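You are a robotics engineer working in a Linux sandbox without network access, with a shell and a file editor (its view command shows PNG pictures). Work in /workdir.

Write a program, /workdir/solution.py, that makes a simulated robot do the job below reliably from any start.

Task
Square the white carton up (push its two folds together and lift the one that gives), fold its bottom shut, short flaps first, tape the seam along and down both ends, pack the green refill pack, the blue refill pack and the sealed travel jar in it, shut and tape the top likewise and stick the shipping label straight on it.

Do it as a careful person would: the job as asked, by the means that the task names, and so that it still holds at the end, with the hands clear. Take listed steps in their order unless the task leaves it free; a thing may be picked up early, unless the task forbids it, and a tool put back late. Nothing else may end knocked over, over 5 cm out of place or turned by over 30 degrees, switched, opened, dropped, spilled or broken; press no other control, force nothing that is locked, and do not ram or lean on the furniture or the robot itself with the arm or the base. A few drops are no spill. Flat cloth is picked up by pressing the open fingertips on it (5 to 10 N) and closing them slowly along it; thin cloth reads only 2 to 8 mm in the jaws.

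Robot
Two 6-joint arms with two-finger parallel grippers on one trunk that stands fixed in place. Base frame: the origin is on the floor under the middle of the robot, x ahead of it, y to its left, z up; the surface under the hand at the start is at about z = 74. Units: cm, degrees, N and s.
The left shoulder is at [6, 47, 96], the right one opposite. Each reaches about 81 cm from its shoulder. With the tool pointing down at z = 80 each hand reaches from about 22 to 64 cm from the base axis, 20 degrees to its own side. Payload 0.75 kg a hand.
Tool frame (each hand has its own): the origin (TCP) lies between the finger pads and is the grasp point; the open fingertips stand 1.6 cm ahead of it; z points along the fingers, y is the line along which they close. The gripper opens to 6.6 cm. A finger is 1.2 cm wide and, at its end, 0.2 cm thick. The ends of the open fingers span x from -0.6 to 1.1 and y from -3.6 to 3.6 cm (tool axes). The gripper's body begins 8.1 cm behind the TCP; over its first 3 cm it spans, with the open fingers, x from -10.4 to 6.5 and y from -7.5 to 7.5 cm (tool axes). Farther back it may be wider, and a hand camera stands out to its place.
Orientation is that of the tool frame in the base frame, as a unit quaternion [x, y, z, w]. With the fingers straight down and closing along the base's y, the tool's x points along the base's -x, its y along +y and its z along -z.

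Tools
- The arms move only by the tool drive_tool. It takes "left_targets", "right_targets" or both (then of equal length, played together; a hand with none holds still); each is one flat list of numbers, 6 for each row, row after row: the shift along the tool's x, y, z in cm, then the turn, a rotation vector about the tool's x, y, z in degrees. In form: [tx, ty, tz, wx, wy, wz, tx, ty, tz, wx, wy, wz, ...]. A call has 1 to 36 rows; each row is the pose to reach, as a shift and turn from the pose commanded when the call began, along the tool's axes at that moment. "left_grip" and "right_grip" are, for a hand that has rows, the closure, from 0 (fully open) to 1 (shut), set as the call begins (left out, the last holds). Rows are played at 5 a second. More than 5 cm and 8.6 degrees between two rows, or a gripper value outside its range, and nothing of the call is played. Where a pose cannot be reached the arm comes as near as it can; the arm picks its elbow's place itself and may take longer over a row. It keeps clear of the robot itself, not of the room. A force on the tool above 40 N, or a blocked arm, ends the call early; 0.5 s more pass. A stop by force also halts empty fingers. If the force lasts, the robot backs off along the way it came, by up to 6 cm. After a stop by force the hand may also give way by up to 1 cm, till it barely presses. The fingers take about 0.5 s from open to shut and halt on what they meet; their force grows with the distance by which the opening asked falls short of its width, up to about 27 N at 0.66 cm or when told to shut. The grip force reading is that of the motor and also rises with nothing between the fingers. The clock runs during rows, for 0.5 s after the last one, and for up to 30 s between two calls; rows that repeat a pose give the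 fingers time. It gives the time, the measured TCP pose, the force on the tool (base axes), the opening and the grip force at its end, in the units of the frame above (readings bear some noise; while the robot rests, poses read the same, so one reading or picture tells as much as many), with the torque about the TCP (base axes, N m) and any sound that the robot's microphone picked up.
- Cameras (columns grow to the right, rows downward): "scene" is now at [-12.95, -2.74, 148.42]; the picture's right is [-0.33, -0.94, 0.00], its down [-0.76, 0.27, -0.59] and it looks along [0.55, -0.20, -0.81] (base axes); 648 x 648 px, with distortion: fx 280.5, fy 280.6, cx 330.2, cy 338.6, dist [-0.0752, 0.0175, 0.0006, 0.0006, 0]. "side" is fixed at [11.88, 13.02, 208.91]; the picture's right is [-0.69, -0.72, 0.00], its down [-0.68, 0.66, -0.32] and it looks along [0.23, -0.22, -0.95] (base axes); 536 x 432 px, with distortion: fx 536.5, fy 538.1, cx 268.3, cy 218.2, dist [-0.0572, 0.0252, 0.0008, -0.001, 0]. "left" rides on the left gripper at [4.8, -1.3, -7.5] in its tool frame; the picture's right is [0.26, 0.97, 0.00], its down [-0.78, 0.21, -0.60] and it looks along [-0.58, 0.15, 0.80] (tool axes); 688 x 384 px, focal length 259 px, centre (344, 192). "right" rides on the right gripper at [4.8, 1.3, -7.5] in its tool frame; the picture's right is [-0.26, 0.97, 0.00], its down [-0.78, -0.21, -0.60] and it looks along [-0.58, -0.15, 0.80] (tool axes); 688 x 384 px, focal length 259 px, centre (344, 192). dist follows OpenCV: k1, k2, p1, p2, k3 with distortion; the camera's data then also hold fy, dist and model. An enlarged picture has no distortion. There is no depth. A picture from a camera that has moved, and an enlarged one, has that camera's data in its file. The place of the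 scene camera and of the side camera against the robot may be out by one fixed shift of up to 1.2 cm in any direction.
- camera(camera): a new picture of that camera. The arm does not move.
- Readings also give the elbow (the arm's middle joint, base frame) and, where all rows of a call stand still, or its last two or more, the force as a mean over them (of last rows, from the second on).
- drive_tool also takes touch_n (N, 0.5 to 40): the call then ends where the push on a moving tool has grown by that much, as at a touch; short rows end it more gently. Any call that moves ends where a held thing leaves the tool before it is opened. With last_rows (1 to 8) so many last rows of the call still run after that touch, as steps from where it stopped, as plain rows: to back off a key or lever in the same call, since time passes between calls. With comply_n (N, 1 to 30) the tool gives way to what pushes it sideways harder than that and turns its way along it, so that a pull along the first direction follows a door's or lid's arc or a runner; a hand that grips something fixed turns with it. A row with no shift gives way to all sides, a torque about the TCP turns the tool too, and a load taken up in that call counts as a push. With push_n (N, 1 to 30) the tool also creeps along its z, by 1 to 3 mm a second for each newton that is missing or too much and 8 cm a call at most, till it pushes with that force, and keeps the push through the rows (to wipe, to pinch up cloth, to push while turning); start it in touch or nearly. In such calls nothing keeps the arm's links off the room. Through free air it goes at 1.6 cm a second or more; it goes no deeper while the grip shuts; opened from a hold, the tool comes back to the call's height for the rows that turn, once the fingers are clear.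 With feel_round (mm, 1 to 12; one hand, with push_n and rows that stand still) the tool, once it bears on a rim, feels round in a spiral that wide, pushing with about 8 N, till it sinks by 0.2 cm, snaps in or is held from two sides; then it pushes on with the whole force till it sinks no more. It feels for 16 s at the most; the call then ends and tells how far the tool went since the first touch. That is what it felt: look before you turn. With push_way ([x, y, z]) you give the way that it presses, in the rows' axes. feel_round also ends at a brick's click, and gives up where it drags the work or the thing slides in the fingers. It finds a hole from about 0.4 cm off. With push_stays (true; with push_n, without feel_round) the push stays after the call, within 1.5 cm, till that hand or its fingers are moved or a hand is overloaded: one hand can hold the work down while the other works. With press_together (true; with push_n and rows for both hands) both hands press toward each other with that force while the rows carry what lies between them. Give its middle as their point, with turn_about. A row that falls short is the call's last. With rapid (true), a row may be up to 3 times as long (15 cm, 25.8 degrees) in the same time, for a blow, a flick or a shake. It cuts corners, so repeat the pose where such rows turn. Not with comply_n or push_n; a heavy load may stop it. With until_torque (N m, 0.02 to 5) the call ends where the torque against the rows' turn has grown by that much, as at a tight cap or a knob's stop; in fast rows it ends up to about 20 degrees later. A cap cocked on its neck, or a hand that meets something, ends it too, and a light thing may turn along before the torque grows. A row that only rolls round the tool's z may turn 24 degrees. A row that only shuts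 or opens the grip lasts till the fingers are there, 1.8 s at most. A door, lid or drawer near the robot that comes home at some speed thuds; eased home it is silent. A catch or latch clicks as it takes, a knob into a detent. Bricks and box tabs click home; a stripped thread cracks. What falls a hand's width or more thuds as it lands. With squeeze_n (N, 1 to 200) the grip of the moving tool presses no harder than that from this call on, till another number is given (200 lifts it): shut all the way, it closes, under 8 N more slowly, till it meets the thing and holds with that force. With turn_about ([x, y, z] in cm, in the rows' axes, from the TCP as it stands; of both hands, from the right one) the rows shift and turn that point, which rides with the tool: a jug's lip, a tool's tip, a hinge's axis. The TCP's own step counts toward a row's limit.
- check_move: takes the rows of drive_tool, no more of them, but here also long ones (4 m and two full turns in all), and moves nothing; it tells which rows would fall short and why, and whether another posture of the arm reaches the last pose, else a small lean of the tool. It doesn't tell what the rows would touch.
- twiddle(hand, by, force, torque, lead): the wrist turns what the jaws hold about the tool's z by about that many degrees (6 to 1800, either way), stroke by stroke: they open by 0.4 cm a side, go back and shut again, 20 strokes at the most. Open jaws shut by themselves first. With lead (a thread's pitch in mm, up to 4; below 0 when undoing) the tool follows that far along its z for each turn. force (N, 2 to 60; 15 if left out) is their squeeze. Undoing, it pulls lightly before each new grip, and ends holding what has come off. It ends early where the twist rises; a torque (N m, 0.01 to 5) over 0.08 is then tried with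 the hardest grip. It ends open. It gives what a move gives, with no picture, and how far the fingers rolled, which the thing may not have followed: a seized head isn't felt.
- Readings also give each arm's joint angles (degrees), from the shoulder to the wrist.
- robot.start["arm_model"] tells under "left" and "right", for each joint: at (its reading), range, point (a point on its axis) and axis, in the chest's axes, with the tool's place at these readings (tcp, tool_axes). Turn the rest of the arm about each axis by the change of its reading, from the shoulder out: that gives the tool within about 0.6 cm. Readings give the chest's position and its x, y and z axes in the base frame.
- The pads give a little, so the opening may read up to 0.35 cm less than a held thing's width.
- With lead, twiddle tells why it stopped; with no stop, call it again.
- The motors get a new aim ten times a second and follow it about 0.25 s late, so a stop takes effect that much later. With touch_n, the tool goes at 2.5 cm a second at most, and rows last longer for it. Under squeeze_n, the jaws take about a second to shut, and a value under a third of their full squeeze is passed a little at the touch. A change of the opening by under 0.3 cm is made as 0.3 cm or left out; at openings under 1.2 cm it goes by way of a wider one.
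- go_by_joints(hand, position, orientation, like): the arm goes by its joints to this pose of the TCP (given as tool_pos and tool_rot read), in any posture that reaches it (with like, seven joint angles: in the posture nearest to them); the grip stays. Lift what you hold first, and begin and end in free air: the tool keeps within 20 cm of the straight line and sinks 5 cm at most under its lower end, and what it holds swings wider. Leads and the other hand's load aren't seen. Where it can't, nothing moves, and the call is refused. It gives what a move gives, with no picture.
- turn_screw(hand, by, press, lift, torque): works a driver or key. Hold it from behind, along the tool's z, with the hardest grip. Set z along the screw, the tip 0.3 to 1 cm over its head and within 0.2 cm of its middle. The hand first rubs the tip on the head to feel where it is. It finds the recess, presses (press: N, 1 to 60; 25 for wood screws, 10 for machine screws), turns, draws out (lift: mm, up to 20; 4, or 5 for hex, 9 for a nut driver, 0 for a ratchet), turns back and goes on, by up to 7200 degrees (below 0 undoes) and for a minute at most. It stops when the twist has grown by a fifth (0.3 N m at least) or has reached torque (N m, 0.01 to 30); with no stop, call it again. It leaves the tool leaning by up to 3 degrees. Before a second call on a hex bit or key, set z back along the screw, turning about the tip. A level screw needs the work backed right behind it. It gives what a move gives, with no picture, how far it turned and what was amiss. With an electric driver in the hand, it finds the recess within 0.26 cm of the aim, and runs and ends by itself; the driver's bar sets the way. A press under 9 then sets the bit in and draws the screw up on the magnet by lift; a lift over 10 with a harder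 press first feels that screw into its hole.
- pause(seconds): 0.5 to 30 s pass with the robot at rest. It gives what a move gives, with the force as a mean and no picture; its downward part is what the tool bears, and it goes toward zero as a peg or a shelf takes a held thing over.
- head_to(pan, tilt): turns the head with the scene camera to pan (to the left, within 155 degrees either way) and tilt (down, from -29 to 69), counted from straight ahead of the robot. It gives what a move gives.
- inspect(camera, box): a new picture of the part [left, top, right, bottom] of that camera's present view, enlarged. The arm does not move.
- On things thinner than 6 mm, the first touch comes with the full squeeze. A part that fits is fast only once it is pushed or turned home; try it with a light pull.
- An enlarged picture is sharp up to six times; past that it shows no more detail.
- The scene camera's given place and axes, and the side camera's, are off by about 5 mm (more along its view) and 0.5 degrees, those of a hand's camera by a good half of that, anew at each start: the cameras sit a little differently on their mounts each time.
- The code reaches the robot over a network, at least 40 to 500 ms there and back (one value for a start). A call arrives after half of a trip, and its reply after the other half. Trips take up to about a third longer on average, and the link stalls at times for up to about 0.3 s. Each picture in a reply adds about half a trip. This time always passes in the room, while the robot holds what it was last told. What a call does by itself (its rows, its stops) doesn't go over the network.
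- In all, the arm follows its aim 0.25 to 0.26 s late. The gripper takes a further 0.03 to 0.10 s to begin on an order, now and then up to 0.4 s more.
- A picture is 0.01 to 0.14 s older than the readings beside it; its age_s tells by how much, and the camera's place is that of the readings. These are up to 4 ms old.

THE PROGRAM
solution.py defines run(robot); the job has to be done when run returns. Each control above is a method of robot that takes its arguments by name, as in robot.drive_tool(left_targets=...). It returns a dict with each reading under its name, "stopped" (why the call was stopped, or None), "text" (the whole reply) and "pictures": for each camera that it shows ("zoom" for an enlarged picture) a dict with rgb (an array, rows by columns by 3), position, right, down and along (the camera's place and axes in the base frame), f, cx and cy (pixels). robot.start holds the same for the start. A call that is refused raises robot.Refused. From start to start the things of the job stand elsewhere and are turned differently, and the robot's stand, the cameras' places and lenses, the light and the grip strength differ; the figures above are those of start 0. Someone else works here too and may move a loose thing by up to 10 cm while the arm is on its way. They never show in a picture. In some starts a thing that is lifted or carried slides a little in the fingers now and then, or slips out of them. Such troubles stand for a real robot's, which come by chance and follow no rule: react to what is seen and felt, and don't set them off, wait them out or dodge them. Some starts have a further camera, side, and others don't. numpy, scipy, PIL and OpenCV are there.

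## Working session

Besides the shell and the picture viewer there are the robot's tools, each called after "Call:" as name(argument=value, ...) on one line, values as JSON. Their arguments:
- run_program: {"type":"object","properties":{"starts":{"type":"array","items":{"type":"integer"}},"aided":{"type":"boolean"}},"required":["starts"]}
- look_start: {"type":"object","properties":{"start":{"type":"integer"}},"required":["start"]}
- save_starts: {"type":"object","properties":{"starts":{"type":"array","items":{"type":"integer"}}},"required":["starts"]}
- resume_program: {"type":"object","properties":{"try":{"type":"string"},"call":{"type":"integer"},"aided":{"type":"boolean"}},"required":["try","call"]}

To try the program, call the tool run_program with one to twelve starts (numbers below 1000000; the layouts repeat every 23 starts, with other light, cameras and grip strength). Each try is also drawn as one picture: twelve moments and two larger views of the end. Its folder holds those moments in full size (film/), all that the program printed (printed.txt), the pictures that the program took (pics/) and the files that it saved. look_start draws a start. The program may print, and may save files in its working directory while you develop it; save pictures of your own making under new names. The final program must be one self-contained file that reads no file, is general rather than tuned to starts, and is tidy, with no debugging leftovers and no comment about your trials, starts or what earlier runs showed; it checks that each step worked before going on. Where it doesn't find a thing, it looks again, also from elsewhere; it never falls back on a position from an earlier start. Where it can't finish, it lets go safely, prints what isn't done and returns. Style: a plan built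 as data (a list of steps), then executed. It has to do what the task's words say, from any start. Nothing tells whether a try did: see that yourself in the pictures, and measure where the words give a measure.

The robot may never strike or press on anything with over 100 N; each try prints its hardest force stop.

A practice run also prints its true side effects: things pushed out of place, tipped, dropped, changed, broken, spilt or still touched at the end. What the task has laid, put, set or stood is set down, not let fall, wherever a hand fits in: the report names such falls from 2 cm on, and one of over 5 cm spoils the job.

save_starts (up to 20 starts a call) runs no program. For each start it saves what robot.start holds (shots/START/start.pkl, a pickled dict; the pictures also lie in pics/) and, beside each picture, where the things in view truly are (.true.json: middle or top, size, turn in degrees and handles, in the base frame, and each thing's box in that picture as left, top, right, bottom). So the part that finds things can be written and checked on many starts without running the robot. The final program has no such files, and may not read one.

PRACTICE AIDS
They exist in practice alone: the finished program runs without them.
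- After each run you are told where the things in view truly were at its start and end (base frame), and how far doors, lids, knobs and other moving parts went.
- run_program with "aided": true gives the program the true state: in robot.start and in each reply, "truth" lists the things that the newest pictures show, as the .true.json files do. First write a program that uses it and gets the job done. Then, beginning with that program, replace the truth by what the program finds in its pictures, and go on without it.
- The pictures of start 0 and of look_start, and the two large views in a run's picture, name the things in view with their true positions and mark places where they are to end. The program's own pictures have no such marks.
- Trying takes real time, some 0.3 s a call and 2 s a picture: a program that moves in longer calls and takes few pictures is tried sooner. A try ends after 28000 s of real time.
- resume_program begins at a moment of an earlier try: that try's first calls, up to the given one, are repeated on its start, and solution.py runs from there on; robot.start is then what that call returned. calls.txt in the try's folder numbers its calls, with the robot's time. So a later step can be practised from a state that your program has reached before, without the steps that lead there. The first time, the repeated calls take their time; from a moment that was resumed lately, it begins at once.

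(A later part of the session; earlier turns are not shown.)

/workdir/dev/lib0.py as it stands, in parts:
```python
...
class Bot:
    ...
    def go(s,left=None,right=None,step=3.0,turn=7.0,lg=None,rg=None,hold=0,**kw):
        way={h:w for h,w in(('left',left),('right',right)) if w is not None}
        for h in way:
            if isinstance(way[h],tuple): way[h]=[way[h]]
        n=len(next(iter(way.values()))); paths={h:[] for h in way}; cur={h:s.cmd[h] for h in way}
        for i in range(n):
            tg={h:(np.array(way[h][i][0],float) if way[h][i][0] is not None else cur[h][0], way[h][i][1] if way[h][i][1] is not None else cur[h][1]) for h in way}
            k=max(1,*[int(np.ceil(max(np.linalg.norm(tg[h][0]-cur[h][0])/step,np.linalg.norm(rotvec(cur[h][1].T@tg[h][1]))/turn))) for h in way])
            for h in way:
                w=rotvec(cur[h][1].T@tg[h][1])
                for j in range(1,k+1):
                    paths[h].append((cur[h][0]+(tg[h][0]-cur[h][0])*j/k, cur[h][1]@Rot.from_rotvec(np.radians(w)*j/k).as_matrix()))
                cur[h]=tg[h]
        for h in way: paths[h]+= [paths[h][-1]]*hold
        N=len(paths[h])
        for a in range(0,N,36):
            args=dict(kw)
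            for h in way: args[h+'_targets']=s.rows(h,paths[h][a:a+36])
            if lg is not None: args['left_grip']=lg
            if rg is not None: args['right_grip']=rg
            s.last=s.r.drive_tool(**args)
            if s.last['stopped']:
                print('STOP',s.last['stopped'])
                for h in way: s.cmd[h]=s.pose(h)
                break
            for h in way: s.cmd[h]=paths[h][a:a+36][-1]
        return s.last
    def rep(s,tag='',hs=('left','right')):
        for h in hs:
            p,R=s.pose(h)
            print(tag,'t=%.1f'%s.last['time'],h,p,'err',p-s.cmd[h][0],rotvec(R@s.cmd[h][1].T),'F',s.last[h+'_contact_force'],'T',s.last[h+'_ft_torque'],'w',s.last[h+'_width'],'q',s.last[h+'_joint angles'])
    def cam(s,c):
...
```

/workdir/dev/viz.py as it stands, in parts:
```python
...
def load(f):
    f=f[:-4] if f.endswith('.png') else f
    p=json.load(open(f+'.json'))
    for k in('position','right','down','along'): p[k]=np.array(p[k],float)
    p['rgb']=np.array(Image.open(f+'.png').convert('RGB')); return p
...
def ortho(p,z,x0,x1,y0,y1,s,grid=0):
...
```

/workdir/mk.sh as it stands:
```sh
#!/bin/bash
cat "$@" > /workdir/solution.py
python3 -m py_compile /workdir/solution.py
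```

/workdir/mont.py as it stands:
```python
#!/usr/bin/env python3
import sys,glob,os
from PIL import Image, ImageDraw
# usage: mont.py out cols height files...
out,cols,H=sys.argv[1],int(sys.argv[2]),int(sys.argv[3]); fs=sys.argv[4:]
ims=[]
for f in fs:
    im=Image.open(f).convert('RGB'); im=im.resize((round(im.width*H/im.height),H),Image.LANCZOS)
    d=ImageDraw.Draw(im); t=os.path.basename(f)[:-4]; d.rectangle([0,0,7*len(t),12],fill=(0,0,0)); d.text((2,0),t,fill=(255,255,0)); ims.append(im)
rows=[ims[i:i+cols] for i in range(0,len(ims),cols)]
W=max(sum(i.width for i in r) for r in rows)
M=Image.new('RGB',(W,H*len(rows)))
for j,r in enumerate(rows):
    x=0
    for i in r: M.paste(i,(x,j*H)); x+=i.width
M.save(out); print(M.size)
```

View /workdir/tmp/m.png

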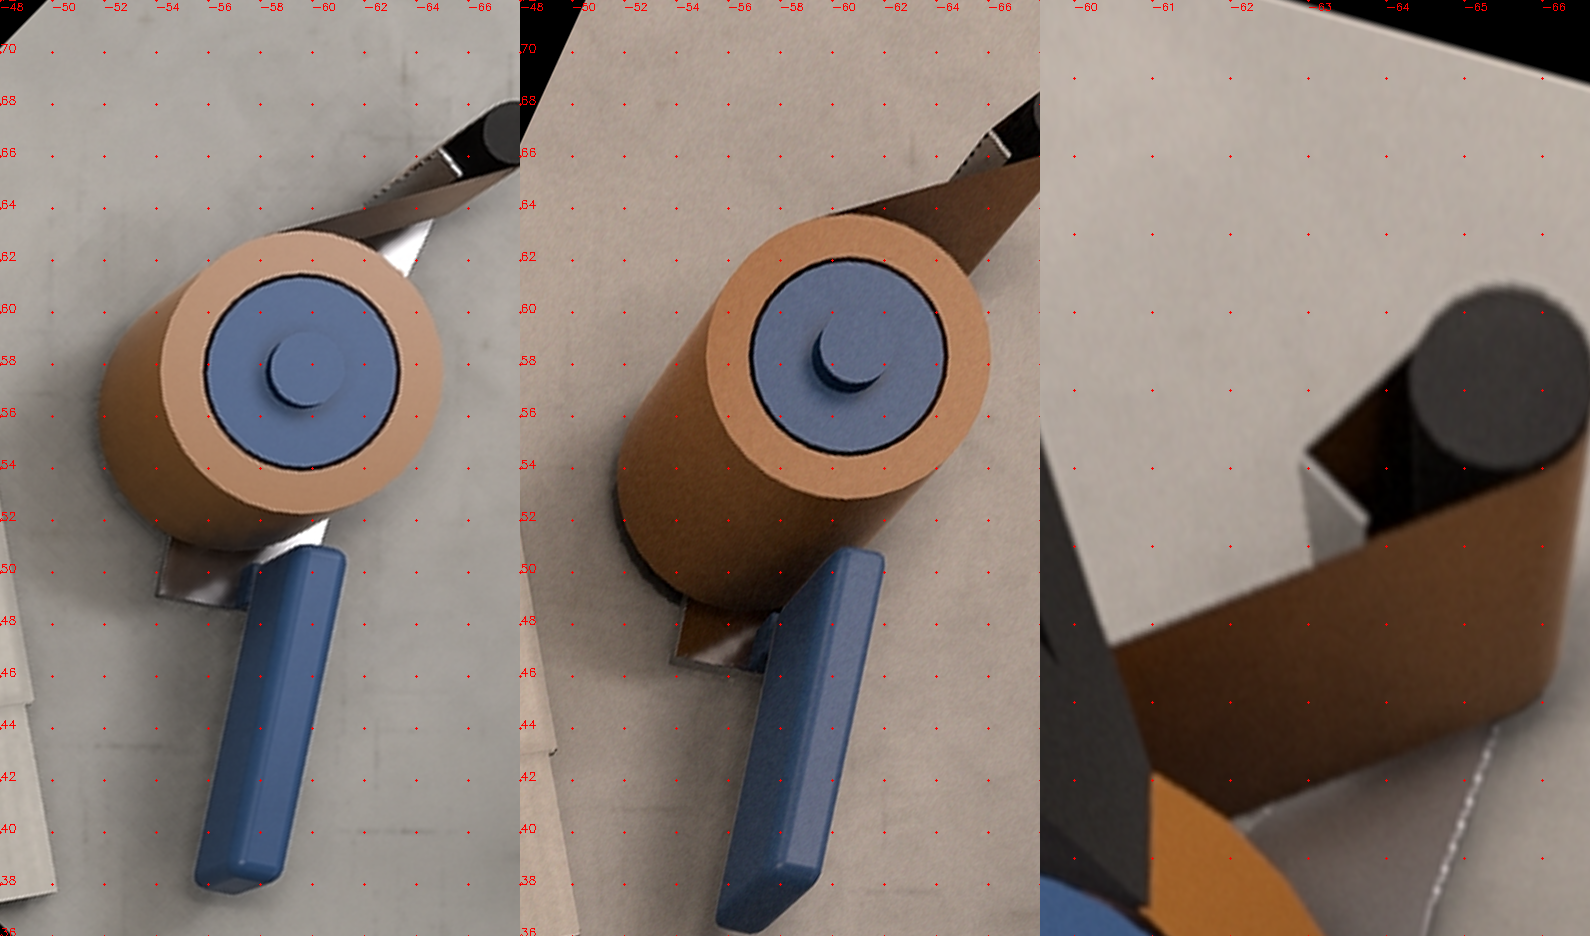

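```bash
cd /workdir; cat > dev/kin.py <<'E'
import numpy as np
from scipy.spatial.transform import Rotation as Rot
np.set_printoptions(precision=2, suppress=True, linewidth=160)
X,Y,Z=np.eye(3)
def unit(v):
    v=np.asarray(v,float); return v/np.linalg.norm(v)
def frame(z,y):
    z=unit(z); y=np.asarray(y,float); y=unit(y-z*(y@z)); return np.column_stack([np.cross(y,z),y,z])
def rot(axis,deg):
    x,y,z=unit(axis); a=np.radians(deg); K=np.array([[0,-z,y],[z,0,-x],[-y,x,0]])
    return np.eye(3)+np.sin(a)*K+(1-np.cos(a))*K@K
def rotvec(R): return np.degrees(Rot.from_matrix(R).as_rotvec())
DOWN=frame(-Z,Y)
SH={'left':np.array([6,47,96.]),'right':np.array([6,-47,96.])}
SG={'left':np.array([-1,1,1,-1,1,-1.]),'right':np.ones(6)}
LO=np.array([-175,-104,2,-175,-105,-175.]); HI=np.array([175,70,178,175,126,175.])
UP,FORE,HAND,BEND=30.594,30.0,19.97,11.31
TOOL=frame(X,Y)
def chain(h,q):
    q=np.array(q,float)*SG[h]
    R=rot(Z,q[0]); e=SH[h]+R@rot(Y,q[1]+BEND)@Z*UP
    R=R@rot(Y,q[1]+q[2]-90); w=e+R@X*FORE
    R=R@rot(X,q[3])@rot(Y,q[4])@rot(X,q[5])
    return e,w,w+R@X*HAND,R@TOOL
def fk(h,q): return chain(h,q)[2:]
def ik(h,p,R):
    w=np.array(p,float)-R[:,2]*HAND-SH[h]
    r=np.hypot(w[0],w[1]); d=np.hypot(r,w[2]); c=(d*d-UP*UP-FORE*FORE)/(2*UP*FORE)
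    if abs(c)>1: return []
    g=np.arccos(c); q0=np.degrees(np.arctan2(w[1],w[0]))
    q1=np.degrees(np.arctan2(r,w[2])-np.arctan2(FORE*np.sin(g),UP+FORE*np.cos(g)))-BEND
    q2=np.degrees(g)+BEND
    M=(rot(Z,q0)@rot(Y,q1+q2-90)).T@R@TOOL.T
    out=[]
    for s in(1,-1):
        q4=s*np.degrees(np.arccos(np.clip(M[0,0],-1,1)))
        q3=np.degrees(np.arctan2(s*M[1,0],-s*M[2,0])); q5=np.degrees(np.arctan2(s*M[0,1],s*M[0,2]))
        out.append(np.array([q0,q1,q2,q3,q4,q5])*SG[h])
    return out
def margin(q): return min((q-LO).min(),(HI-q).min())
if __name__=='__main__':
    import pickle
    for s in range(0,23,3):
        d=pickle.load(open(f'shots/{s}/start.pkl','rb'))
        for h in SH:
            q=np.delete(d[h+'_joint angles'],2); p,R=fk(h,q); R0=Rot.from_quat(d[h+'_tool_rot']).as_matrix()
            print(s,h,p-d[h+'_tool_pos'],rotvec(R@R0.T),ik(h,d[h+'_tool_pos'],R0)[0]-q)
    print(fk('right',[-7.3,42.3,67.4,-25.2,65.2,82.4])[0],[59.78,-61.67,85.78],rotvec(fk('right',[-7.3,42.3,67.4,-25.2,65.2,82.4])[1]@(rot(Z,-80)@rot([0,1,0],-25)@DOWN).T))
E
python3 dev/kin.py
cat > tmp/a.py <<'E'
import sys; sys.path.insert(0,'dev')
from viz import *
import pickle
ims=[]
for s in range(23):
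    d=pickle.load(open(f'shots/{s}/start.pkl','rb'))
    p=d['pictures']['side']
    im=ortho(p,74,10,40,-50,0,4)
    g=im.astype(float).sum(2)
    prof=np.percentile(g,80,axis=1)
    dd=prof[2:]-prof[:-2]
    print(s,'edge x',40-(np.argmin(dd)+1)/4,end='; ')
E
python3 tmp/a.py
```

```text
0 left [-0.01 -0.08 -0.04] [ 0.12  0.13 -0.06] [-0.05 -0.29  0.39 -0.03 -0.28  0.01]
0 right [0.   0.05 0.04] [ 0.02  0.1  -0.03] [-0.02 -0.09  0.18 -0.07 -0.16 -0.04]
3 left [ 0.06 -0.03  0.05] [ 0.02 -0.01  0.14] [ 0.03 -0.13  0.28  0.02 -0.16 -0.11]
3 right [ 0.    0.06 -0.06] [-0.09  0.17  0.07] [-0.01 -0.23  0.2  -0.08 -0.15  0.05]
6 left [-0.01 -0.05 -0.06] [-0.05  0.09 -0.07] [-0.   -0.09  0.04 -0.1   0.04  0.05]
6 right [0.06 0.03 0.03] [0.02 0.02 0.08] [ 0.05 -0.12  0.23 -0.03 -0.1   0.13]
9 left [-0.   -0.04  0.02] [ 0.    0.09 -0.08] [ 0.   -0.16  0.33 -0.07 -0.22  0.08]
9 right [ 0.07  0.05 -0.02] [ 0.02  0.1  -0.03] [ 0.04 -0.22  0.21 -0.07 -0.06  0.01]
12 left [ 0.01 -0.05 -0.04] [ 0.04  0.08 -0.09] [ 0.01 -0.14  0.12 -0.05 -0.06  0.08]
12 right [ 0.01 -0.04 -0.04] [-0.15  0.08 -0.03] [ 0.03 -0.08  0.05  0.02 -0.14  0.  ]
15 left [-0.01 -0.06 -0.05] [ 0.07  0.14 -0.07] [-0.03 -0.19  0.19 -0.07 -0.14  0.04]
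15 right [ 0.01  0.09 -0.  ] [0.04 0.05 0.04] [-0.05 -0.14  0.19 -0.06 -0.06  0.  ]
18 left [ 0.06 -0.01  0.02] [0.05 0.01 0.01] [ 0.   -0.12  0.17  0.03 -0.08 -0.01]
18 right [0.05 0.04 0.04] [ 0.16  0.04 -0.02] [ 0.07 -0.07  0.2  -0.12 -0.01  0.03]
21 left [ 0.01  0.   -0.03] [0.03 0.15 0.02] [ 0.05 -0.1   0.11 -0.1  -0.12  0.02]
21 right [ 0.02  0.04 -0.02] [-0.03  0.1   0.07] [ 0.   -0.14  0.15 -0.05 -0.1   0.08]
[ 59.8  -61.67  85.77] [59.78, -61.67, 85.78] [ 1.12  0.32 -0.04]
0 edge x 25.0; 1 edge x 26.0; 2 edge x 21.5; 3 edge x 20.25; 4 edge x 20.0; 5 edge x 19.25; 6 edge x 30.5; 7 edge x 18.25; 8 edge x 20.5; 9 edge x 19.75; 10 edge x 19.0; 11 edge x 24.5; 12 edge x 20.75; 13 edge x 30.5; 14 edge x 20.75; 15 edge x 20.5; 16 edge x 18.25; 17 edge x 29.0; 18 edge x 18.0; 19 edge x 18.0; 20 edge x 17.5; 21 edge x 30.0; 22 edge x 17.5; 
```

```bash
cd /workdir; sed -n '1,/^def margin/p' dev/kin.py > dev/lib1.py; cat >> dev/lib1.py <<'E'
import cv2, time
from PIL import Image
def project(p,P):
    P=np.asarray(P,float)-p['position']
    a=P@p['right']/(P@p['along']); b=P@p['down']/(P@p['along'])
    if 'dist' in p:
        k1,k2,p1,p2,k3=p['dist']; r2=a*a+b*b; g=1+k1*r2+k2*r2*r2
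        a,b=a*g+2*p1*a*b+p2*(r2+2*a*a), b*g+p1*(r2+2*b*b)+2*p2*a*b
    return np.stack([p['f']*a+p['cx'],p.get('fy',p['f'])*b+p['cy']],-1)
def V(*a): return np.array(a,float)
class Bot:
    def __init__(s,robot):
        s.r=robot; s.last=robot.start; s.cmd={h:s.pose(h) for h in('left','right')}; s.cams=dict(robot.start['pictures']); s.tr={}; s.note(robot.start); s.k=0
    def note(s,r):
        for t in r.get('truth',[]) or []: s.tr[t['name'].replace('white carton ','')]=dict(t,time=r.get('time',s.last['time']))
    def pose(s,h): return np.array(s.last[h+'_tool_pos']),Rot.from_quat(s.last[h+'_tool_rot']).as_matrix()
    def q(s,h): return np.delete(s.last[h+'_joint angles'],2)
    def rows(s,h,path):
        p0,R0=s.cmd[h]
        return [float(x) for p,R in path for x in (*(R0.T@(p-p0)),*rotvec(R0.T@R))]
    def play(s,paths,lg=None,rg=None,**kw):
        N=max(len(p) for p in paths.values())
        paths={h:p+[p[-1]]*(N-len(p)) for h,p in paths.items()}
        for h in paths:
            q=s.q(h)
            for i,(p,R) in enumerate(paths[h]):
                c=ik(h,p,R)
                if not c: print('!! unreachable',h,i,p); break
                q=min(c,key=lambda k:np.abs(k-q).sum())
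                if margin(q)<0: print('!! limit',h,i,q); break
        for a in range(0,N,36):
            args=dict(kw)
            for h in paths: args[h+'_targets']=s.rows(h,paths[h][a:a+36])
            if lg is not None: args['left_grip']=lg
            if rg is not None: args['right_grip']=rg
            s.last=s.r.drive_tool(**args); s.note(s.last)
            extra=[l for l in s.last['text'].split('\n') if not l.startswith(('time','left_','right_','left joints','right joints','chest','head'))]
            if extra: print('TEXT',extra)
            if s.last['stopped']:
                print('STOP',s.last['stopped'])
                for h in paths: s.cmd[h]=s.pose(h)
                break
            for h in paths: s.cmd[h]=paths[h][a:a+36][-1]
        return s.last
    def go(s,left=None,right=None,step=3.0,turn=7.0,hold=0,**kw):
        way={h:w for h,w in(('left',left),('right',right)) if w is not None}
        for h in way:
            if isinstance(way[h],tuple): way[h]=[way[h]]
        n=len(next(iter(way.values()))); paths={h:[] for h in way}; cur={h:s.cmd[h] for h in way}
        for i in range(n):
            tg={h:(np.array(way[h][i][0],float) if way[h][i][0] is not None else cur[h][0], way[h][i][1] if way[h][i][1] is not None else cur[h][1]) for h in way}
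            k=max(1,*[int(np.ceil(max(np.linalg.norm(tg[h][0]-cur[h][0])/step,np.linalg.norm(rotvec(cur[h][1].T@tg[h][1]))/turn))) for h in way])
            for h in way:
                w=rotvec(cur[h][1].T@tg[h][1])
                for j in range(1,k+1):
                    paths[h].append((cur[h][0]+(tg[h][0]-cur[h][0])*j/k, cur[h][1]@Rot.from_rotvec(np.radians(w)*j/k).as_matrix()))
                cur[h]=tg[h]
        for h in way: paths[h]+= [paths[h][-1]]*hold
        return s.play(paths,**kw)
    def by(s,left=None,right=None,**kw):
        return s.go(left=None if left is None else (s.cmd['left'][0]+left,None),right=None if right is None else (s.cmd['right'][0]+right,None),**kw)
    def grip(s,h,g,**kw): return s.go(**{h:(None,None),h[0]+'g':g},hold=4,**kw)
    def rep(s,tag='',hs=('left','right')):
        if isinstance(hs,str): hs=[hs]
        for h in hs:
            p,R=s.pose(h)
            print(tag,'t=%.1f'%s.last['time'],h[0],p,'err',p-s.cmd[h][0],np.round(rotvec(R@s.cmd[h][1].T),1),'F',s.last[h+'_contact_force'],'T',s.last[h+'_ft_torque'],'w',s.last[h+'_width'],'q',np.round(s.q(h)).astype(int))
    def save(s,p,name):
        import json
        s.k+=1; n='v%02d_%s'%(s.k,name); Image.fromarray(p['rgb']).save(n+'.png')
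        json.dump({k:(v.tolist() if hasattr(v,'tolist') else v) for k,v in p.items() if k!='rgb'},open(n+'.json','w'))
    def cam(s,c,name=None):
        r=s.r.camera(camera=c); s.note(r); s.cams[c]=r['pictures'][c]
        if name: s.save(s.cams[c],name)
        return s.cams[c]
    def zoom(s,c,P,half,name=None):
        p=s.cam(c) if c in('left','right') or c not in s.cams else s.cams[c]
        u,v=project(p,P); d=(np.array(P)-p['position'])@p['along']; h=p['f']*half/d
        H,W=p['rgb'].shape[:2]; hw=h*W/H
        u=np.clip(u,hw,W-hw); v=np.clip(v,h,H-h)
        r=s.r.inspect(camera=c,box=[int(max(0,u-hw)),int(max(0,v-h)),int(min(W,u+hw)),int(min(H,v+h))]); s.note(r)
        z=r['pictures']['zoom']
        if name: s.save(z,name)
        return z
    def show(s,*names):
        for n in names:
            t=s.tr.get(n)
            if t: print('    ',n,{k:v for k,v in t.items() if k in('centre','yaw','tilt','handles','now','time','size','pivot')})
    def angles(s):
        print('    ',{n:t['now'] for n,t in s.tr.items() if 'now' in t and t['time']>=s.last['time']-0.01}, [(t['centre'],t['yaw'],t['tilt']) for n,t in s.tr.items() if n=='white carton'])
E
cat > dev/e2.py <<'E'
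def run(robot):
    b=Bot(robot)
    b.go(left=([30,35,110],DOWN),right=([42,-58,105],DOWN))
    a=rot(Z,-11)@X; bb=np.cross(Z,a); H=V(44.7,-58.3,76.9); G=np.column_stack([a,bb,Z])
    for beta in (0,35):
        R=frame(-Z*np.cos(np.radians(beta))+a*np.sin(np.radians(beta)),bb)
        P=H+a*3.0
        b.go(right=(P-R[:,2]*8,R),rg=0.2); b.rep('pre','right')
        b.go(right=(P,R),step=1.5); b.rep('at','right'); b.cam('right','at')
        b.grip('right',1); b.rep('shut','right'); b.cam('side'); b.show('blue tape gun')
        b.by(right=[0,0,10],step=1); b.rep('up','right'); b.zoom('scene',H+[5,0,10],20,'up'); b.cam('side'); b.show('blue tape gun'); b.cam('right','up')
        r=robot.pause(seconds=5); print(r['right_contact_force'],r['right_ft_torque']);  b.cam('side'); b.show('blue tape gun')
        b.by(right=[0,0,-10],step=1); b.grip('right',0.2); b.cam('side'); b.show('blue tape gun')
        t=b.tr['blue tape gun']; H=np.array(t['handles'][0]); a=rot(Z,t['yaw'])@X; bb=np.cross(Z,a)
        b.by(right=-R[:,2]*8)
    b.go(right=([33,-50,80],DOWN),rg=1); b.rep('above','right')
    r=b.by(right=[0,0,-8],step=0.5,touch_n=4); print(r['text']); b.rep('touch','right')
    b.by(right=[0,0,0],hold=3); b.rep('still','right')
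    b.by(right=[0,0,-0.5],hold=3); b.rep('-.5','right')
    b.by(right=[0,0,-0.5],hold=3); b.rep('-1','right')
    b.by(right=[0,0,-0.5],hold=3); b.rep('-1.5','right')
    b.by(right=[0,0,6.5],hold=3); b.rep('+5','right')
    print(robot.check_move(right_targets=[0,0,0,0,0,0])['text'])
    print(robot.check_move(right_targets=[-70,0,0,0,0,0])['text'])
    b.by(right=[0,0,10])
    b.go(right=([80,-50,100],DOWN)); b.rep('far','right')
    b.by(right=[-10,0,0]); b.rep('back','right')
E
./mk.sh dev/lib1.py dev/e2.py
```

```text
(no output)
```

Call:
run_program(starts=[0], aided=true)

```text
start 0: the program ran to its end; ended at 65 s after 43 calls; force stops 0; side effects: none; picture: runs/005_start0/film.png
truly, at the start (base frame, cm): white carton middle [47.8, -23.3, 74.2], turned -80.0 degrees; refill pack middle [31.2, 4.2, 76.0], turned -88.0 degrees; white carton inside top [42.4, -24.3, 81.8], turned -80.0 degrees; refill pack middle [40.9, 2.7, 76.0], turned 113.0 degrees; sealed travel jar middle [41.4, 14.2, 79.1], turned -78.0 degrees; shipping label middle [55.4, 3.3, 81.5], turned -67.0 degrees; white carton left bottom flap middle [37.8, -21.5, 74.8], turned to 0.0 degrees (shut 90.0, open 0.0); white carton front bottom flap middle [38.0, -25.1, 74.2], turned to 0.0 degrees (shut 90.0, open 0.0); white carton back bottom flap middle [40.7, -39.8, 75.1], turned to 0.0 degrees (shut 90.0, open 0.0); white carton left wall middle [47.1, -19.8, 74.8], turned to 2.0 degrees (shut 90.0, open 0.0); label feeder middle [57.8, 4.3, 77.7], turned -67.0 degrees; white carton back wall middle [50.4, -38.1, 75.1], turned to 178.0 degrees (shut 90.0, open 0.0); white carton left top flap middle [56.5, -18.2, 74.8], turned to 0.0 degrees (shut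 90.0, open 0.0); white carton front top flap middle [57.5, -21.5, 74.2], turned to 0.0 degrees (shut 90.0, open 0.0); white carton back top flap middle [60.2, -36.3, 75.1], turned to 0.0 degrees (shut 90.0, open 0.0)
truly, at the end (base frame, cm): white carton middle [47.8, -23.3, 74.2], turned -80.0 degrees; refill pack middle [31.2, 4.2, 76.0], turned -88.0 degrees; white carton inside top [42.4, -24.3, 81.8], turned -80.0 degrees; refill pack middle [40.9, 2.7, 76.0], turned 113.0 degrees; sealed travel jar middle [41.4, 14.2, 79.1], turned -78.0 degrees; shipping label middle [55.4, 3.3, 81.5], turned -67.0 degrees; blue tape gun middle [54.4, -59.5, 76.9], turned -21.0 degrees; white carton back wall middle [50.4, -38.1, 75.1], turned to 178.0 degrees (shut 90.0, open 0.0); white carton back bottom flap middle [40.7, -39.8, 75.1], turned to 0.0 degrees (shut 90.0, open 0.0); white carton back top flap middle [60.2, -36.3, 75.1], turned to 0.0 degrees (shut 90.0, open 0.0); white carton front bottom flap middle [38.0, -25.1, 74.2], turned to 0.0 degrees (shut 90.0, open 0.0); white carton front top flap middle [57.5, -21.5, 74.2], turned to 0.0 degrees (shut 90.0, open 0.0); white carton left wall middle [47.1, -19.8, 74.8], turned to 2.0 degrees (shut 90.0, open 0.0); white carton left bottom flap middle [37.8, -21.5, 74.8], turned to 0.0 degrees (shut 90.0, open 0.0); white carton left top flap middle [56.5, -18.2, 74.8], turned to 0.0 degrees (shut 90.0, open 0.0)
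truly, parts that move: white carton left bottom flap turns from 90 (shut) to 0 (open) degrees: 0 at the start, 0 to 0 on the way, 0 at the end; white carton front bottom flap turns from 90 (shut) to 0 (open) degrees: 0 at the start, 0 to 0 on the way, 0 at the end; white carton back bottom flap turns from 90 (shut) to 0 (open) degrees: 0 at the start, 0 to 0 on the way, 0 at the end; white carton left wall turns from 90 (shut) to 0 (open) degrees: 2 at the start, 2 to 2 on the way, 2 at the end; white carton back wall turns from 90 (shut) to 0 (open) degrees: 178 at the start, 178 to 178 on the way, 178 at the end; white carton left top flap turns from 90 (shut) to 0 (open) degrees: 0 at the start, 0 to 0 on the way, 0 at the end; white carton front top flap turns from 90 (shut) to 0 (open) degrees: 0 at the start, 0 to 0 on the way, 0 at the end; white carton back top flap turns from 90 (shut) to 0 (open) degrees: 0 at the start, 0 to 0 on the way, 0 at the end
 -0.005, -0.001]
left_contact_force: [-1.1, -0.4, 0.2]
left_ft_torque: [0.1, 0.16, 0.01]
left_width: 6.61
left_gripper_force: 0.0
left_joint angles: [25.9, -16.8, 0.0, 99.8, 0.6, 96.9, 26.1]
left_elbow: [3.31, 48.31, 126.4]
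right_tool_pos: [33.31, -49.89, 79.44]
right_tool_rot: [0.0, 1.0, 0.009, -0.013]
right_contact_force: [1.2, -0.6, -7.7]
right_ft_torque: [0.06, -0.3, -0.08]
right_width: 0.0
right_gripper_force: 14.8
right_joint angles: [-6.6, 10.7, 0.0, 135.6, 1.4, 35.3, -7.9]
right_elbow: [17.3, -48.29, 124.4]
right joints allow a turn about the tool's z of: [180.0, -160.0]
chest position: [-0.01, 0.02, 96.0]
chest axes: [[1.0, 0.0, 0.0], [0.0, 1.0, 0.0], [0.0, 0.0, 1.0]]
head pan, tilt: [-19.5, 54.1]
stopped in row 2 (right hand): the force on the tool changed by as much as was asked; the commanded pose now lies on the row's line, as far along as the tool got
touch t=51.1 r [ 33.31 -49.89  79.44] err [0. 0. 0.] [0. 0. 0.] F [1.2, -0.6, -7.7] T [0.06, -0.3, -0.08] w 0.0 q [ -7  11 136   1  35  -8]
still t=52.6 r [ 33.36 -49.9   79.56] err [ 0.05 -0.01  0.12] [-0.  -0.1 -0. ] F [5.0, 0.4, -6.1] T [0.04, -0.08, -0.08] w 0.0 q [ -7  10 136   1  36  -8]
-.5 t=54.0 r [ 33.58 -49.94  79.55] err [ 0.27 -0.05  0.61] [-0.1 -0.9 -0. ] F [0.7, -1.3, 4.1] T [0.04, 0.27, -0.07] w 0.0 q [ -7  10 136   1  35  -8]
-1 t=55.5 r [ 33.66 -49.96  79.15] err [ 0.35 -0.07  0.71] [-0.2 -1.  -0. ] F [1.1, 0.3, 4.7] T [0.1, 0.28, -0.05] w 0.0 q [ -7  11 136   1  34  -8]
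-1.5 t=57.0 r [ 33.69 -49.96  78.62] err [ 0.38 -0.07  0.68] [-0.2 -1.  -0. ] F [0.7, -0.4, 4.6] T [-0.01, 0.28, -0.02] w 0.0 q [ -7  12 136   1  33  -8]
+5 t=58.9 r [ 32.99 -49.87  84.21] err [-0.32  0.02 -0.23] [0.  0.2 0.3] F [0.5, 0.6, -7.5] T [0.03, -0.27, -0.05] w 0.0 q [ -7   2 134   1  46  -8]
every row is in reach
right hand would fall short: row 1 (row 1: joint 2 at its end (1 is at the shoulder); short by 37.8 cm and 0.0 degrees; no clear posture reaches the last pose from here)
!! unreachable right 9 [ 62.49 -49.96  97.91]
TEXT ['right hand out of reach, approached as far as the arm can: row 10 (row 10: the arm is stretched; short by 0.4 cm and 0.0 degrees)']
far t=63.6 r [ 62.18 -49.98  98.76] err [-17.82   0.02  -1.24] [ 0.5 -0.5  0.2] F [-4.4, -0.3, 2.0] T [0.1, -0.33, 0.04] w 0.0 q [ -3  55  14   0 110  -3]
!! unreachable right 0 [ 77.5 -50.  100. ]
back t=65.3 r [ 52.24 -49.7   97.64] err [-17.76   0.3   -2.36] [0.5 1.3 0.2] F [14.4, -1.0, 1.7] T [0.09, 0.25, -0.05] w 0.0 q [-4 23 75  0 84 -4]
```

```bash
cd /workdir; D=runs/005_start0; head -28 $D/printed.txt | cut -c1-260; ls $D; ./mont.py tmp/m.png 3 384 $D/v0*.png
```

```text
pre t=5.0 r [ 47.95 -58.87  85.32] err [0.31 0.   0.42] [ 0.4 -0.4 -0.4] F [1.2, -0.5, 3.0] T [0.13, 0.27, 0.0] w 5.29 q [-16  24  97   1  59  -5]
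at t=6.9 r [ 47.72 -58.55  77.13] err [0.08 0.32 0.23] [ 0.3 -0.4 -0.1] F [1.4, -0.4, 4.0] T [0.04, 0.29, 0.01] w 5.29 q [-16  33 100   1  46  -5]
shut t=9.2 r [ 47.75 -58.4   77.09] err [0.11 0.47 0.19] [ 0.7 -0.4  0.4] F [-4.2, 1.0, 3.6] T [-0.16, -0.04, -0.03] w 2.18 q [-16  33 100   1  46  -6]
     blue tape gun {'centre': [54.3, -58.6, 76.9], 'size': [30.7, 12.5, 5.8], 'yaw': -16.0, 'tilt': 0, 'handles': [[44.9, -57.7, 76.9]], 'time': 9.2}
up t=12.1 r [ 47.09 -58.27  85.28] err [-0.55  0.6  -1.62] [1.3 2.1 0.2] F [2.7, -0.4, -11.6] T [-0.05, -0.06, -0.04] w 2.18 q [-16  24  97   1  61  -5]
     blue tape gun {'centre': [53.5, -58.4, 82.5], 'size': [30.7, 12.5, 5.8], 'yaw': -16.0, 'tilt': 23, 'handles': [[44.7, -57.7, 86.1]], 'time': 12.1}
[4.6, 0.3, -9.0] [-0.06, 0.01, -0.03]
     blue tape gun {'centre': [53.6, -58.4, 82.6], 'size': [30.7, 12.5, 5.8], 'yaw': -16.0, 'tilt': 24, 'handles': [[44.9, -57.7, 86.3]], 'time': 12.1}
     blue tape gun {'centre': [54.3, -58.8, 76.9], 'size': [30.7, 12.5, 5.8], 'yaw': -17.0, 'tilt': 0, 'handles': [[44.9, -57.8, 76.9]], 'time': 23.7}
pre t=27.4 r [ 43.48 -57.25  82.96] err [ 0.1   0.09 -0.49] [ 1.4  1.9 -0. ] F [7.4, -3.0, -5.4] T [0.07, 0.25, -0.11] w 5.26 q [-15  10 136 -14   2  16]
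at t=29.5 r [ 47.54 -58.33  76.73] err [-0.23  0.35 -0.17] [ 1.4  1.3 -0.1] F [-6.0, 0.6, 4.7] T [0.04, 0.28, 0.11] w 5.26 q [-15  26 127   3  -7  -1]
shut t=31.8 r [ 47.66 -58.21  76.72] err [-0.11  0.47 -0.18] [0.6 1.5 1. ] F [-5.0, 2.1, 4.2] T [-0.09, 0.06, -0.01] w 2.27 q [-15  26 127   4  -7  -3]
     blue tape gun {'centre': [54.4, -59.0, 76.9], 'size': [30.7, 12.5, 5.8], 'yaw': -18.0, 'tilt': 0, 'handles': [[45.0, -57.8, 76.9]], 'time': 31.8}
up t=34.7 r [ 47.24 -58.2   85.42] err [-0.53  0.48 -1.48] [1.4 3.4 0.7] F [1.8, -0.2, -12.1] T [-0.11, -0.03, 0.09] w 2.18 q [-15  11 125  -1  12   2]
     blue tape gun {'centre': [54.0, -59.2, 83.0], 'size': [30.7, 12.5, 5.8], 'yaw': -20.0, 'tilt': 25, 'handles': [[45.3, -57.9, 86.8]], 'time': 34.7}
[2.9, -0.3, -10.1] [-0.13, 0.02, 0.1]
     blue tape gun {'centre': [54.1, -59.2, 83.1], 'size': [30.7, 12.5, 5.8], 'yaw': -20.0, 'tilt': 25, 'handles': [[45.5, -57.9, 87.0]], 'time': 34.7}
     blue tape gun {'centre': [54.4, -59.5, 76.9], 'size': [30.7, 12.5, 5.8], 'yaw': -21.0, 'tilt': 0, 'handles': [[45.0, -57.8, 76.9]], 'time': 46.3}
TEXT ["right hand out of reach, approached as far as the arm can: row 3 (row 3: the arm can't take that pose from this posture; short by 0.7 cm and 0.0 degrees)"]
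above t=50.0 r [ 33.71 -50.01  79.9 ] err [ 0.71 -0.01 -0.1 ] [ 0.9  0.3 -0.2] F [2.2, -0.4, 0.2] T [0.03, -0.28, -0.08] w 0.0 q [ -7  10 136   1  35  -8]
TEXT ["stopped in row 2 (right hand): the force on the tool changed by as much as was asked; the commanded pose now lies on the row's line, as far along as the tool got"]
STOP stopped in row 2 (right hand): the force on the tool changed by as much as was asked; the commanded pose now lies on the row's line, as far along as the tool got
time: 51.1
left_tool_pos: [30.05, 35.09, 110.1]
left_tool_rot: [-0.001, 1.0, -0.005, -0.001]
left_contact_force: [-1.1, -0.4, 0.2]
left_ft_torque: [0.1, 0.16, 0.01]
left_width: 6.61
calls.txt
film
film.png
pics
printed.txt
solution.py
v01_at.json
v01_at.png
v02_up.json
v02_up.png
v03_up.json
v03_up.png
v04_at.json
v04_at.png
v05_up.json
v05_up.png
v06_up.json
v06_up.png
(1760, 768)
```

View /workdir/tmp/m.png

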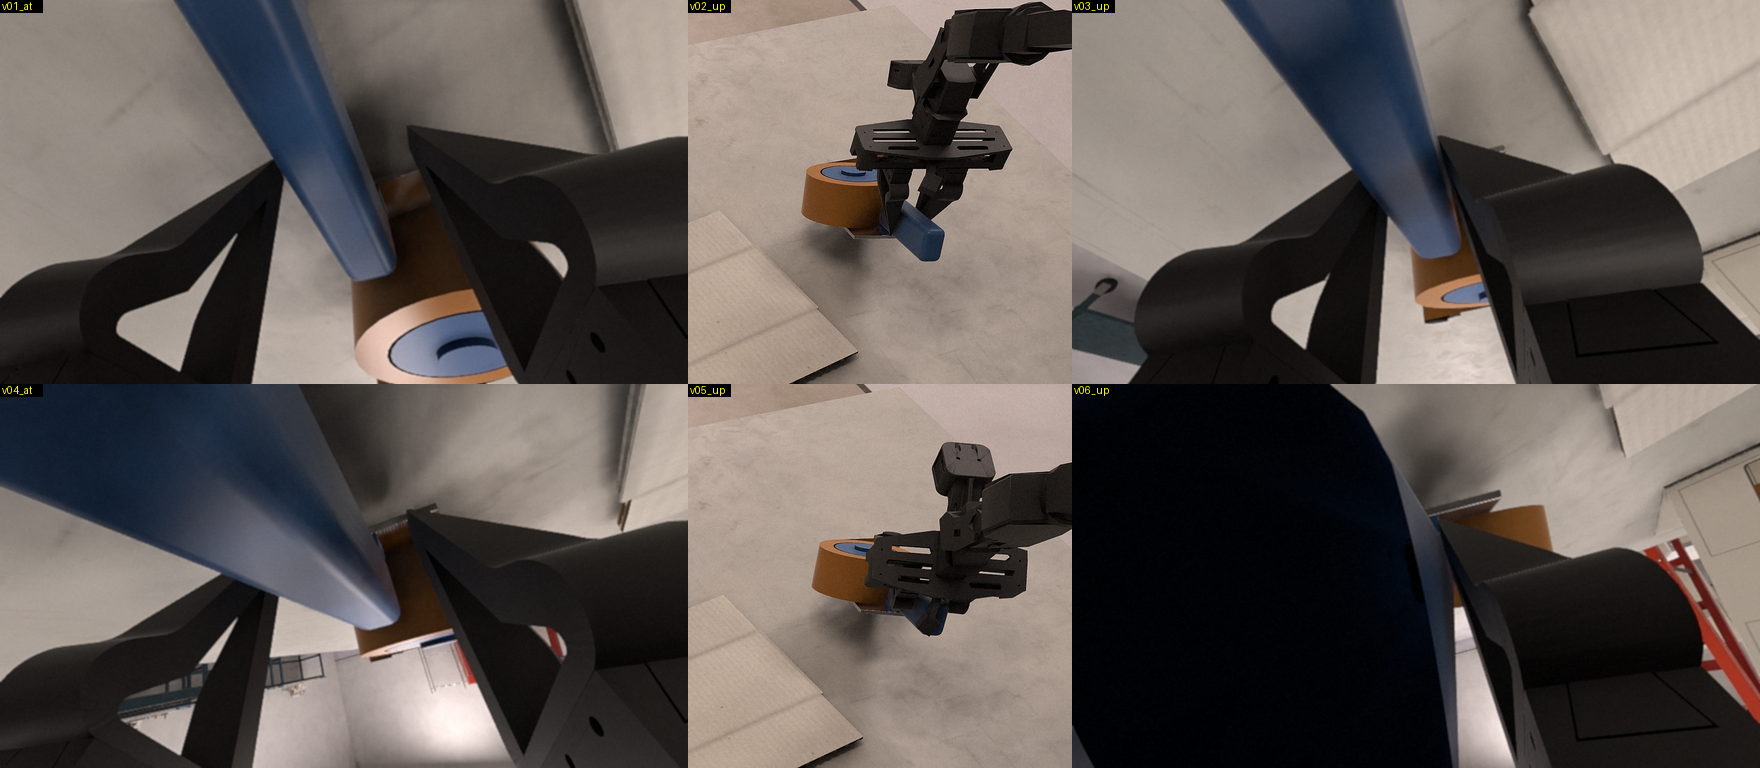

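```bash
cd /workdir; cat > dev/e3.py <<'E'
def run(robot):
    b=Bot(robot)
    b.go(left=([30,35,110],DOWN),right=([42,-58,105],DOWN))
    a=rot(Z,-11)@X; bb=np.cross(Z,a); H=V(44.7,-58.3,76.9)
    a0=-0.5
    def tool(p): return frame(rot(bb,p)@a,bb)
    R=tool(35); P=H+a*a0
    b.go(right=(P+Z*10-a*2,R),rg=0.2); b.rep('pre','right')
    b.go(right=(P,R),step=1.5); b.rep('at','right'); b.cam('right','at')
    b.grip('right',1); b.rep('shut','right'); b.cam('side'); b.show('blue tape gun')
    N=H+a*24-Z*2.9
    def at(th): return N+rot(bb,th)@(P-N)
    b.go(right=[(at(t)+Z*1.0,tool(35)) for t in (5,10,15,20,25,30,35)],step=1.5); b.rep('35','right'); b.cam('side'); b.show('blue tape gun'); b.zoom('scene',H+[8,0,10],22,'35')
    b.go(right=[(at(t)+Z*1.0,tool(t)) for t in (40,45,50)],step=1.5); b.rep('50','right'); b.cam('side'); b.show('blue tape gun')
    b.by(right=[-4,0,8],step=1); b.rep('up','right'); b.cam('side'); b.show('blue tape gun'); b.zoom('scene',H+[8,0,15],22,'up'); b.cam('right','up')
    robot.pause(seconds=5); b.cam('side'); b.show('blue tape gun')
    b.go(right=(V(48,-55,108),tool(90)),step=1.5,turn=4); b.rep('up','right'); b.cam('side'); b.show('blue tape gun'); b.zoom('scene',V(48,-55,97),22,'up'); b.cam('right','up')
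    for t in (30,60):
        b.go(right=(V(48,-55,108),rot(a,t)@tool(90)),step=1.5,turn=4); b.rep('lean','right'); b.cam('side'); b.show('blue tape gun'); b.zoom('scene',V(48,-48,100),22,'lean'); b.cam('right','lean')
E
./mk.sh dev/lib1.py dev/e3.py
```

```text
(no output)
```

Call:
run_program(starts=[0], aided=true)

```text
start 0: the program ran to its end; ended at 37 s after 29 calls; force stops 0; side effects: none; picture: runs/006_start0/film.png
truly, at the start (base frame, cm): white carton middle [47.8, -23.3, 74.2], turned -80.0 degrees; refill pack middle [31.2, 4.2, 76.0], turned -88.0 degrees; white carton inside top [42.4, -24.3, 81.8], turned -80.0 degrees; refill pack middle [40.9, 2.7, 76.0], turned 113.0 degrees; sealed travel jar middle [41.4, 14.2, 79.1], turned -78.0 degrees; shipping label middle [55.4, 3.3, 81.5], turned -67.0 degrees; white carton left bottom flap middle [37.8, -21.5, 74.8], turned to 0.0 degrees (shut 90.0, open 0.0); white carton front bottom flap middle [38.0, -25.1, 74.2], turned to 0.0 degrees (shut 90.0, open 0.0); white carton back bottom flap middle [40.7, -39.8, 75.1], turned to 0.0 degrees (shut 90.0, open 0.0); white carton left wall middle [47.1, -19.8, 74.8], turned to 2.0 degrees (shut 90.0, open 0.0); label feeder middle [57.8, 4.3, 77.7], turned -67.0 degrees; white carton back wall middle [50.4, -38.1, 75.1], turned to 178.0 degrees (shut 90.0, open 0.0); white carton left top flap middle [56.5, -18.2, 74.8], turned to 0.0 degrees (shut 90.0, open 0.0); white carton front top flap middle [57.5, -21.5, 74.2], turned to 0.0 degrees (shut 90.0, open 0.0); white carton back top flap middle [60.2, -36.3, 75.1], turned to 0.0 degrees (shut 90.0, open 0.0)
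truly, at the end (base frame, cm): white carton middle [47.8, -23.3, 74.2], turned -80.0 degrees; refill pack middle [31.2, 4.2, 76.0], turned -88.0 degrees; white carton inside top [42.4, -24.3, 81.8], turned -80.0 degrees; refill pack middle [40.9, 2.7, 76.0], turned 113.0 degrees; sealed travel jar middle [41.4, 14.2, 79.1], turned -78.0 degrees; shipping label middle [55.4, 3.3, 81.5], turned -67.0 degrees; blue tape gun middle [54.2, -58.4, 76.9], turned -11.0 degrees; white carton right wall middle [51.1, -41.5, 74.4], turned to 2.0 degrees (shut 90.0, open 0.0); white carton right bottom flap middle [41.7, -43.2, 74.4], turned to -0.0 degrees (shut 90.0, open 0.0); white carton back wall middle [50.4, -38.1, 75.1], turned to 178.0 degrees (shut 90.0, open 0.0); white carton right top flap middle [60.4, -39.8, 74.4], turned to -0.0 degrees (shut 90.0, open 0.0); white carton back bottom flap middle [40.7, -39.8, 75.1], turned to 0.0 degrees (shut 90.0, open 0.0); white carton back top flap middle [60.2, -36.3, 75.1], turned to 0.0 degrees (shut 90.0, open 0.0)
truly, parts that move: white carton left bottom flap turns from 90 (shut) to 0 (open) degrees: 0 at the start, 0 to 0 on the way, 0 at the end; white carton front bottom flap turns from 90 (shut) to 0 (open) degrees: 0 at the start, 0 to 0 on the way, 0 at the end; white carton back bottom flap turns from 90 (shut) to 0 (open) degrees: 0 at the start, 0 to 0 on the way, 0 at the end; white carton left wall turns from 90 (shut) to 0 (open) degrees: 2 at the start, 2 to 2 on the way, 2 at the end; white carton back wall turns from 90 (shut) to 0 (open) degrees: 178 at the start, 178 to 178 on the way, 178 at the end; white carton left top flap turns from 90 (shut) to 0 (open) degrees: 0 at the start, 0 to 0 on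 the way, 0 at the end; white carton front top flap turns from 90 (shut) to 0 (open) degrees: 0 at the start, 0 to 0 on the way, 0 at the end; white carton back top flap turns from 90 (shut) to 0 (open) degrees: 0 at the start, 0 to 0 on the way, 0 at the end
-178.99]
shut t=9.8 r [ 42.45 -57.7   80.65] err [-1.76  0.5   3.75] [ 1.7 11.   2.1] F [1.1, -1.0, 4.1] T [-0.03, 0.31, 0.03] w 0.0 q [ -20   16  144  161   24 -171]
     blue tape gun {'centre': [54.2, -58.4, 76.9], 'size': [30.7, 12.5, 5.8], 'yaw': -11.0, 'tilt': 0, 'handles': [[44.7, -58.3, 76.9]], 'time': 9.8}
!! limit right 0 [ -20.     29.47  143.42  170.07   47.99 -178.51]
35 t=13.7 r [ 50.8  -58.9   93.35] err [0.61 0.47 1.92] [ 2.  11.5  1.8] F [-7.1, 2.7, 0.1] T [-0.13, -0.25, -0.13] w 0.0 q [-17   5 121  26  12 -32]
     blue tape gun {'centre': [54.2, -58.4, 76.9], 'size': [30.7, 12.5, 5.8], 'yaw': -11.0, 'tilt': 0, 'handles': [[44.6, -58.3, 76.9]], 'time': 13.7}
50 t=16.4 r [ 56.3  -59.86  96.38] err [1.32 0.44 0.75] [ 2.1 11.4  1.9] F [-9.7, 2.0, -1.1] T [0.02, -0.22, 0.0] w 0.0 q [-16  16  92   4  44  -9]
     blue tape gun {'centre': [54.2, -58.4, 76.9], 'size': [30.7, 12.5, 5.8], 'yaw': -11.0, 'tilt': 0, 'handles': [[44.6, -58.3, 76.9]], 'time': 16.4}
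up t=19.0 r [ 54.31 -60.17 103.8 ] err [3.33 0.13 0.17] [ 2.5 13.   2.1] F [2.2, -0.5, -5.1] T [0.0, -0.29, -0.05] w 0.0 q [-17  10  85   4  58  -9]
     blue tape gun {'centre': [54.2, -58.4, 76.9], 'size': [30.7, 12.5, 5.8], 'yaw': -11.0, 'tilt': 0, 'handles': [[44.6, -58.3, 76.9]], 'time': 19.0}
     blue tape gun {'centre': [54.2, -58.4, 76.9], 'size': [30.7, 12.5, 5.8], 'yaw': -11.0, 'tilt': 0, 'handles': [[44.6, -58.3, 76.9]], 'time': 19.0}
TEXT ['right hand out of reach, approached as far as the arm can: row 10 (row 10: joint 5 at its end (1 is at the shoulder); short by 0.7 cm and 4.0 degrees)']
up t=28.8 r [ 52.3  -55.72 109.91] err [ 4.3  -0.72  1.91] [1.2 7.8 2.1] F [-11.5, 2.0, -5.9] T [-0.02, -0.23, 0.05] w 0.0 q [-10  38  24   0 126  -2]
     blue tape gun {'centre': [54.2, -58.4, 76.9], 'size': [30.7, 12.5, 5.8], 'yaw': -11.0, 'tilt': 0, 'handles': [[44.6, -58.3, 76.9]], 'time': 28.8}
lean t=32.3 r [ 52.52 -55.85 108.52] err [ 4.52 -0.85  0.52] [1.4 9.2 2.1] F [22.6, -8.6, 7.2] T [-0.07, 0.3, 0.09] w 0.0 q [-22  37  35  32 120   3]
     blue tape gun {'centre': [54.2, -58.4, 76.9], 'size': [30.7, 12.5, 5.8], 'yaw': -11.0, 'tilt': 0, 'handles': [[44.6, -58.3, 76.9]], 'time': 32.3}
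lean t=35.7 r [ 52.39 -55.75 108.83] err [ 4.39 -0.75  0.83] [1.2 9.1 2.2] F [12.3, -8.7, 2.9] T [-0.08, 0.23, 0.24] w 0.0 q [-30  36  51  59 115   0]
     blue tape gun {'centre': [54.2, -58.4, 76.9], 'size': [30.7, 12.5, 5.8], 'yaw': -11.0, 'tilt': 0, 'handles': [[44.6, -58.3, 76.9]], 'time': 35.7}
```

```bash
cd /workdir; D=runs/006_start0; head -9 $D/printed.txt | cut -c1-360
```

```text
TEXT ["right hand out of reach, approached as far as the arm can: row 8 (row 8: the arm can't take that pose from this posture; short by 1.8 cm and 5.0 degrees)"]
pre t=5.4 r [ 42.55 -57.59  91.  ] err [0.3  0.23 4.1 ] [ 1.8 11.   2.6] F [0.3, -0.5, 1.1] T [0.16, 0.07, 0.24] w 5.29 q [-20  -6 140  74   9 -83]
!! limit right 2 [ -20.51   16.83  147.66  167.79   39.76 -176.04]
at t=7.5 r [ 42.37 -57.64  80.71] err [-1.84  0.56  3.81] [ 2.  11.4  2.1] F [-0.7, -0.1, 4.7] T [-0.01, 0.29, 0.08] w 5.29 q [ -20   16  144  160   24 -170]
!! limit right 0 [ -20.05   32.05  143.03  170.34   50.14 -178.99]
shut t=9.8 r [ 42.45 -57.7   80.65] err [-1.76  0.5   3.75] [ 1.7 11.   2.1] F [1.1, -1.0, 4.1] T [-0.03, 0.31, 0.03] w 0.0 q [ -20   16  144  161   24 -171]
     blue tape gun {'centre': [54.2, -58.4, 76.9], 'size': [30.7, 12.5, 5.8], 'yaw': -11.0, 'tilt': 0, 'handles': [[44.7, -58.3, 76.9]], 'time': 9.8}
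!! limit right 0 [ -20.     29.47  143.42  170.07   47.99 -178.51]
35 t=13.7 r [ 50.8  -58.9   93.35] err [0.61 0.47 1.92] [ 2.  11.5  1.8] F [-7.1, 2.7, 0.1] T [-0.13, -0.25, -0.13] w 0.0 q [-17   5 121  26  12 -32]
```

```bash
cd /workdir; python3 - <<'E'
s=open('dev/lib1.py').read()
s=s.replace("""            if s.last['stopped']:
                print('STOP',s.last['stopped'])
""","""            if s.last['stopped'] or 'out of reach' in s.last['text']:
""")
s+='''
    def best(s,h,p,R,q=None,home=False):
        q=s.q(h) if q is None else q
        c=[k for k in ik(h,p,R) if margin(k)>0]
        if not c: print('!! no posture',h,p,ik(h,p,R)); raise SystemExit
        return min(c,key=lambda k:abs(k[3])+0.3*abs(k[5]) if home else np.abs(k-q).sum())
    def jpath(s,h,qs,step=3.0,turn=7.0):
        q=s.best(h,*s.cmd[h]) if abs(s.q(h)[4])>8 else s.q(h); path=[]
        for k in qs:
            S=[fk(h,q+(k-q)*t) for t in np.linspace(0,1,11)]
            n=int(np.ceil(max(1,np.abs(k-q).max()/10,*[10*max(np.linalg.norm(A[0]-B[0])/step,np.linalg.norm(rotvec(A[1].T@B[1]))/turn) for A,B in zip(S,S[1:])])))
            path+=[fk(h,q+(k-q)*j/n) for j in range(1,n+1)]; q=k
        return path
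    def jgo(s,left=None,right=None,step=3.0,turn=7.0,**kw):
        return s.play({h:s.jpath(h,[s.best(h,*w,home=True)],step,turn) for h,w in(('left',left),('right',right)) if w is not None},**kw)
'''
open('dev/lib1.py','w').write(s)
s=open('dev/e3.py').read()
s=s.replace("b.go(right=(P+Z*10-a*2,R),rg=0.2)","b.jgo(right=(P+Z*5-a*2,R),rg=0.2)")
s=s.replace("b.go(right=[(at(t)+Z*1.0,tool(35)) for t in (5,10,15,20,25,30,35)],step=1.5)","b.jgo(right=(at(35)+Z*1.0,tool(35)),step=1.5)")
s=s.replace("V(48,-55,108)","V(42,-55,108)").replace("V(48,-55,97)","V(42,-55,97)").replace("V(48,-48,100)","V(42,-48,100)")
open('dev/e3.py','w').write(s)
E
./mk.sh dev/lib1.py dev/e3.py
```

```text
(no output)
```

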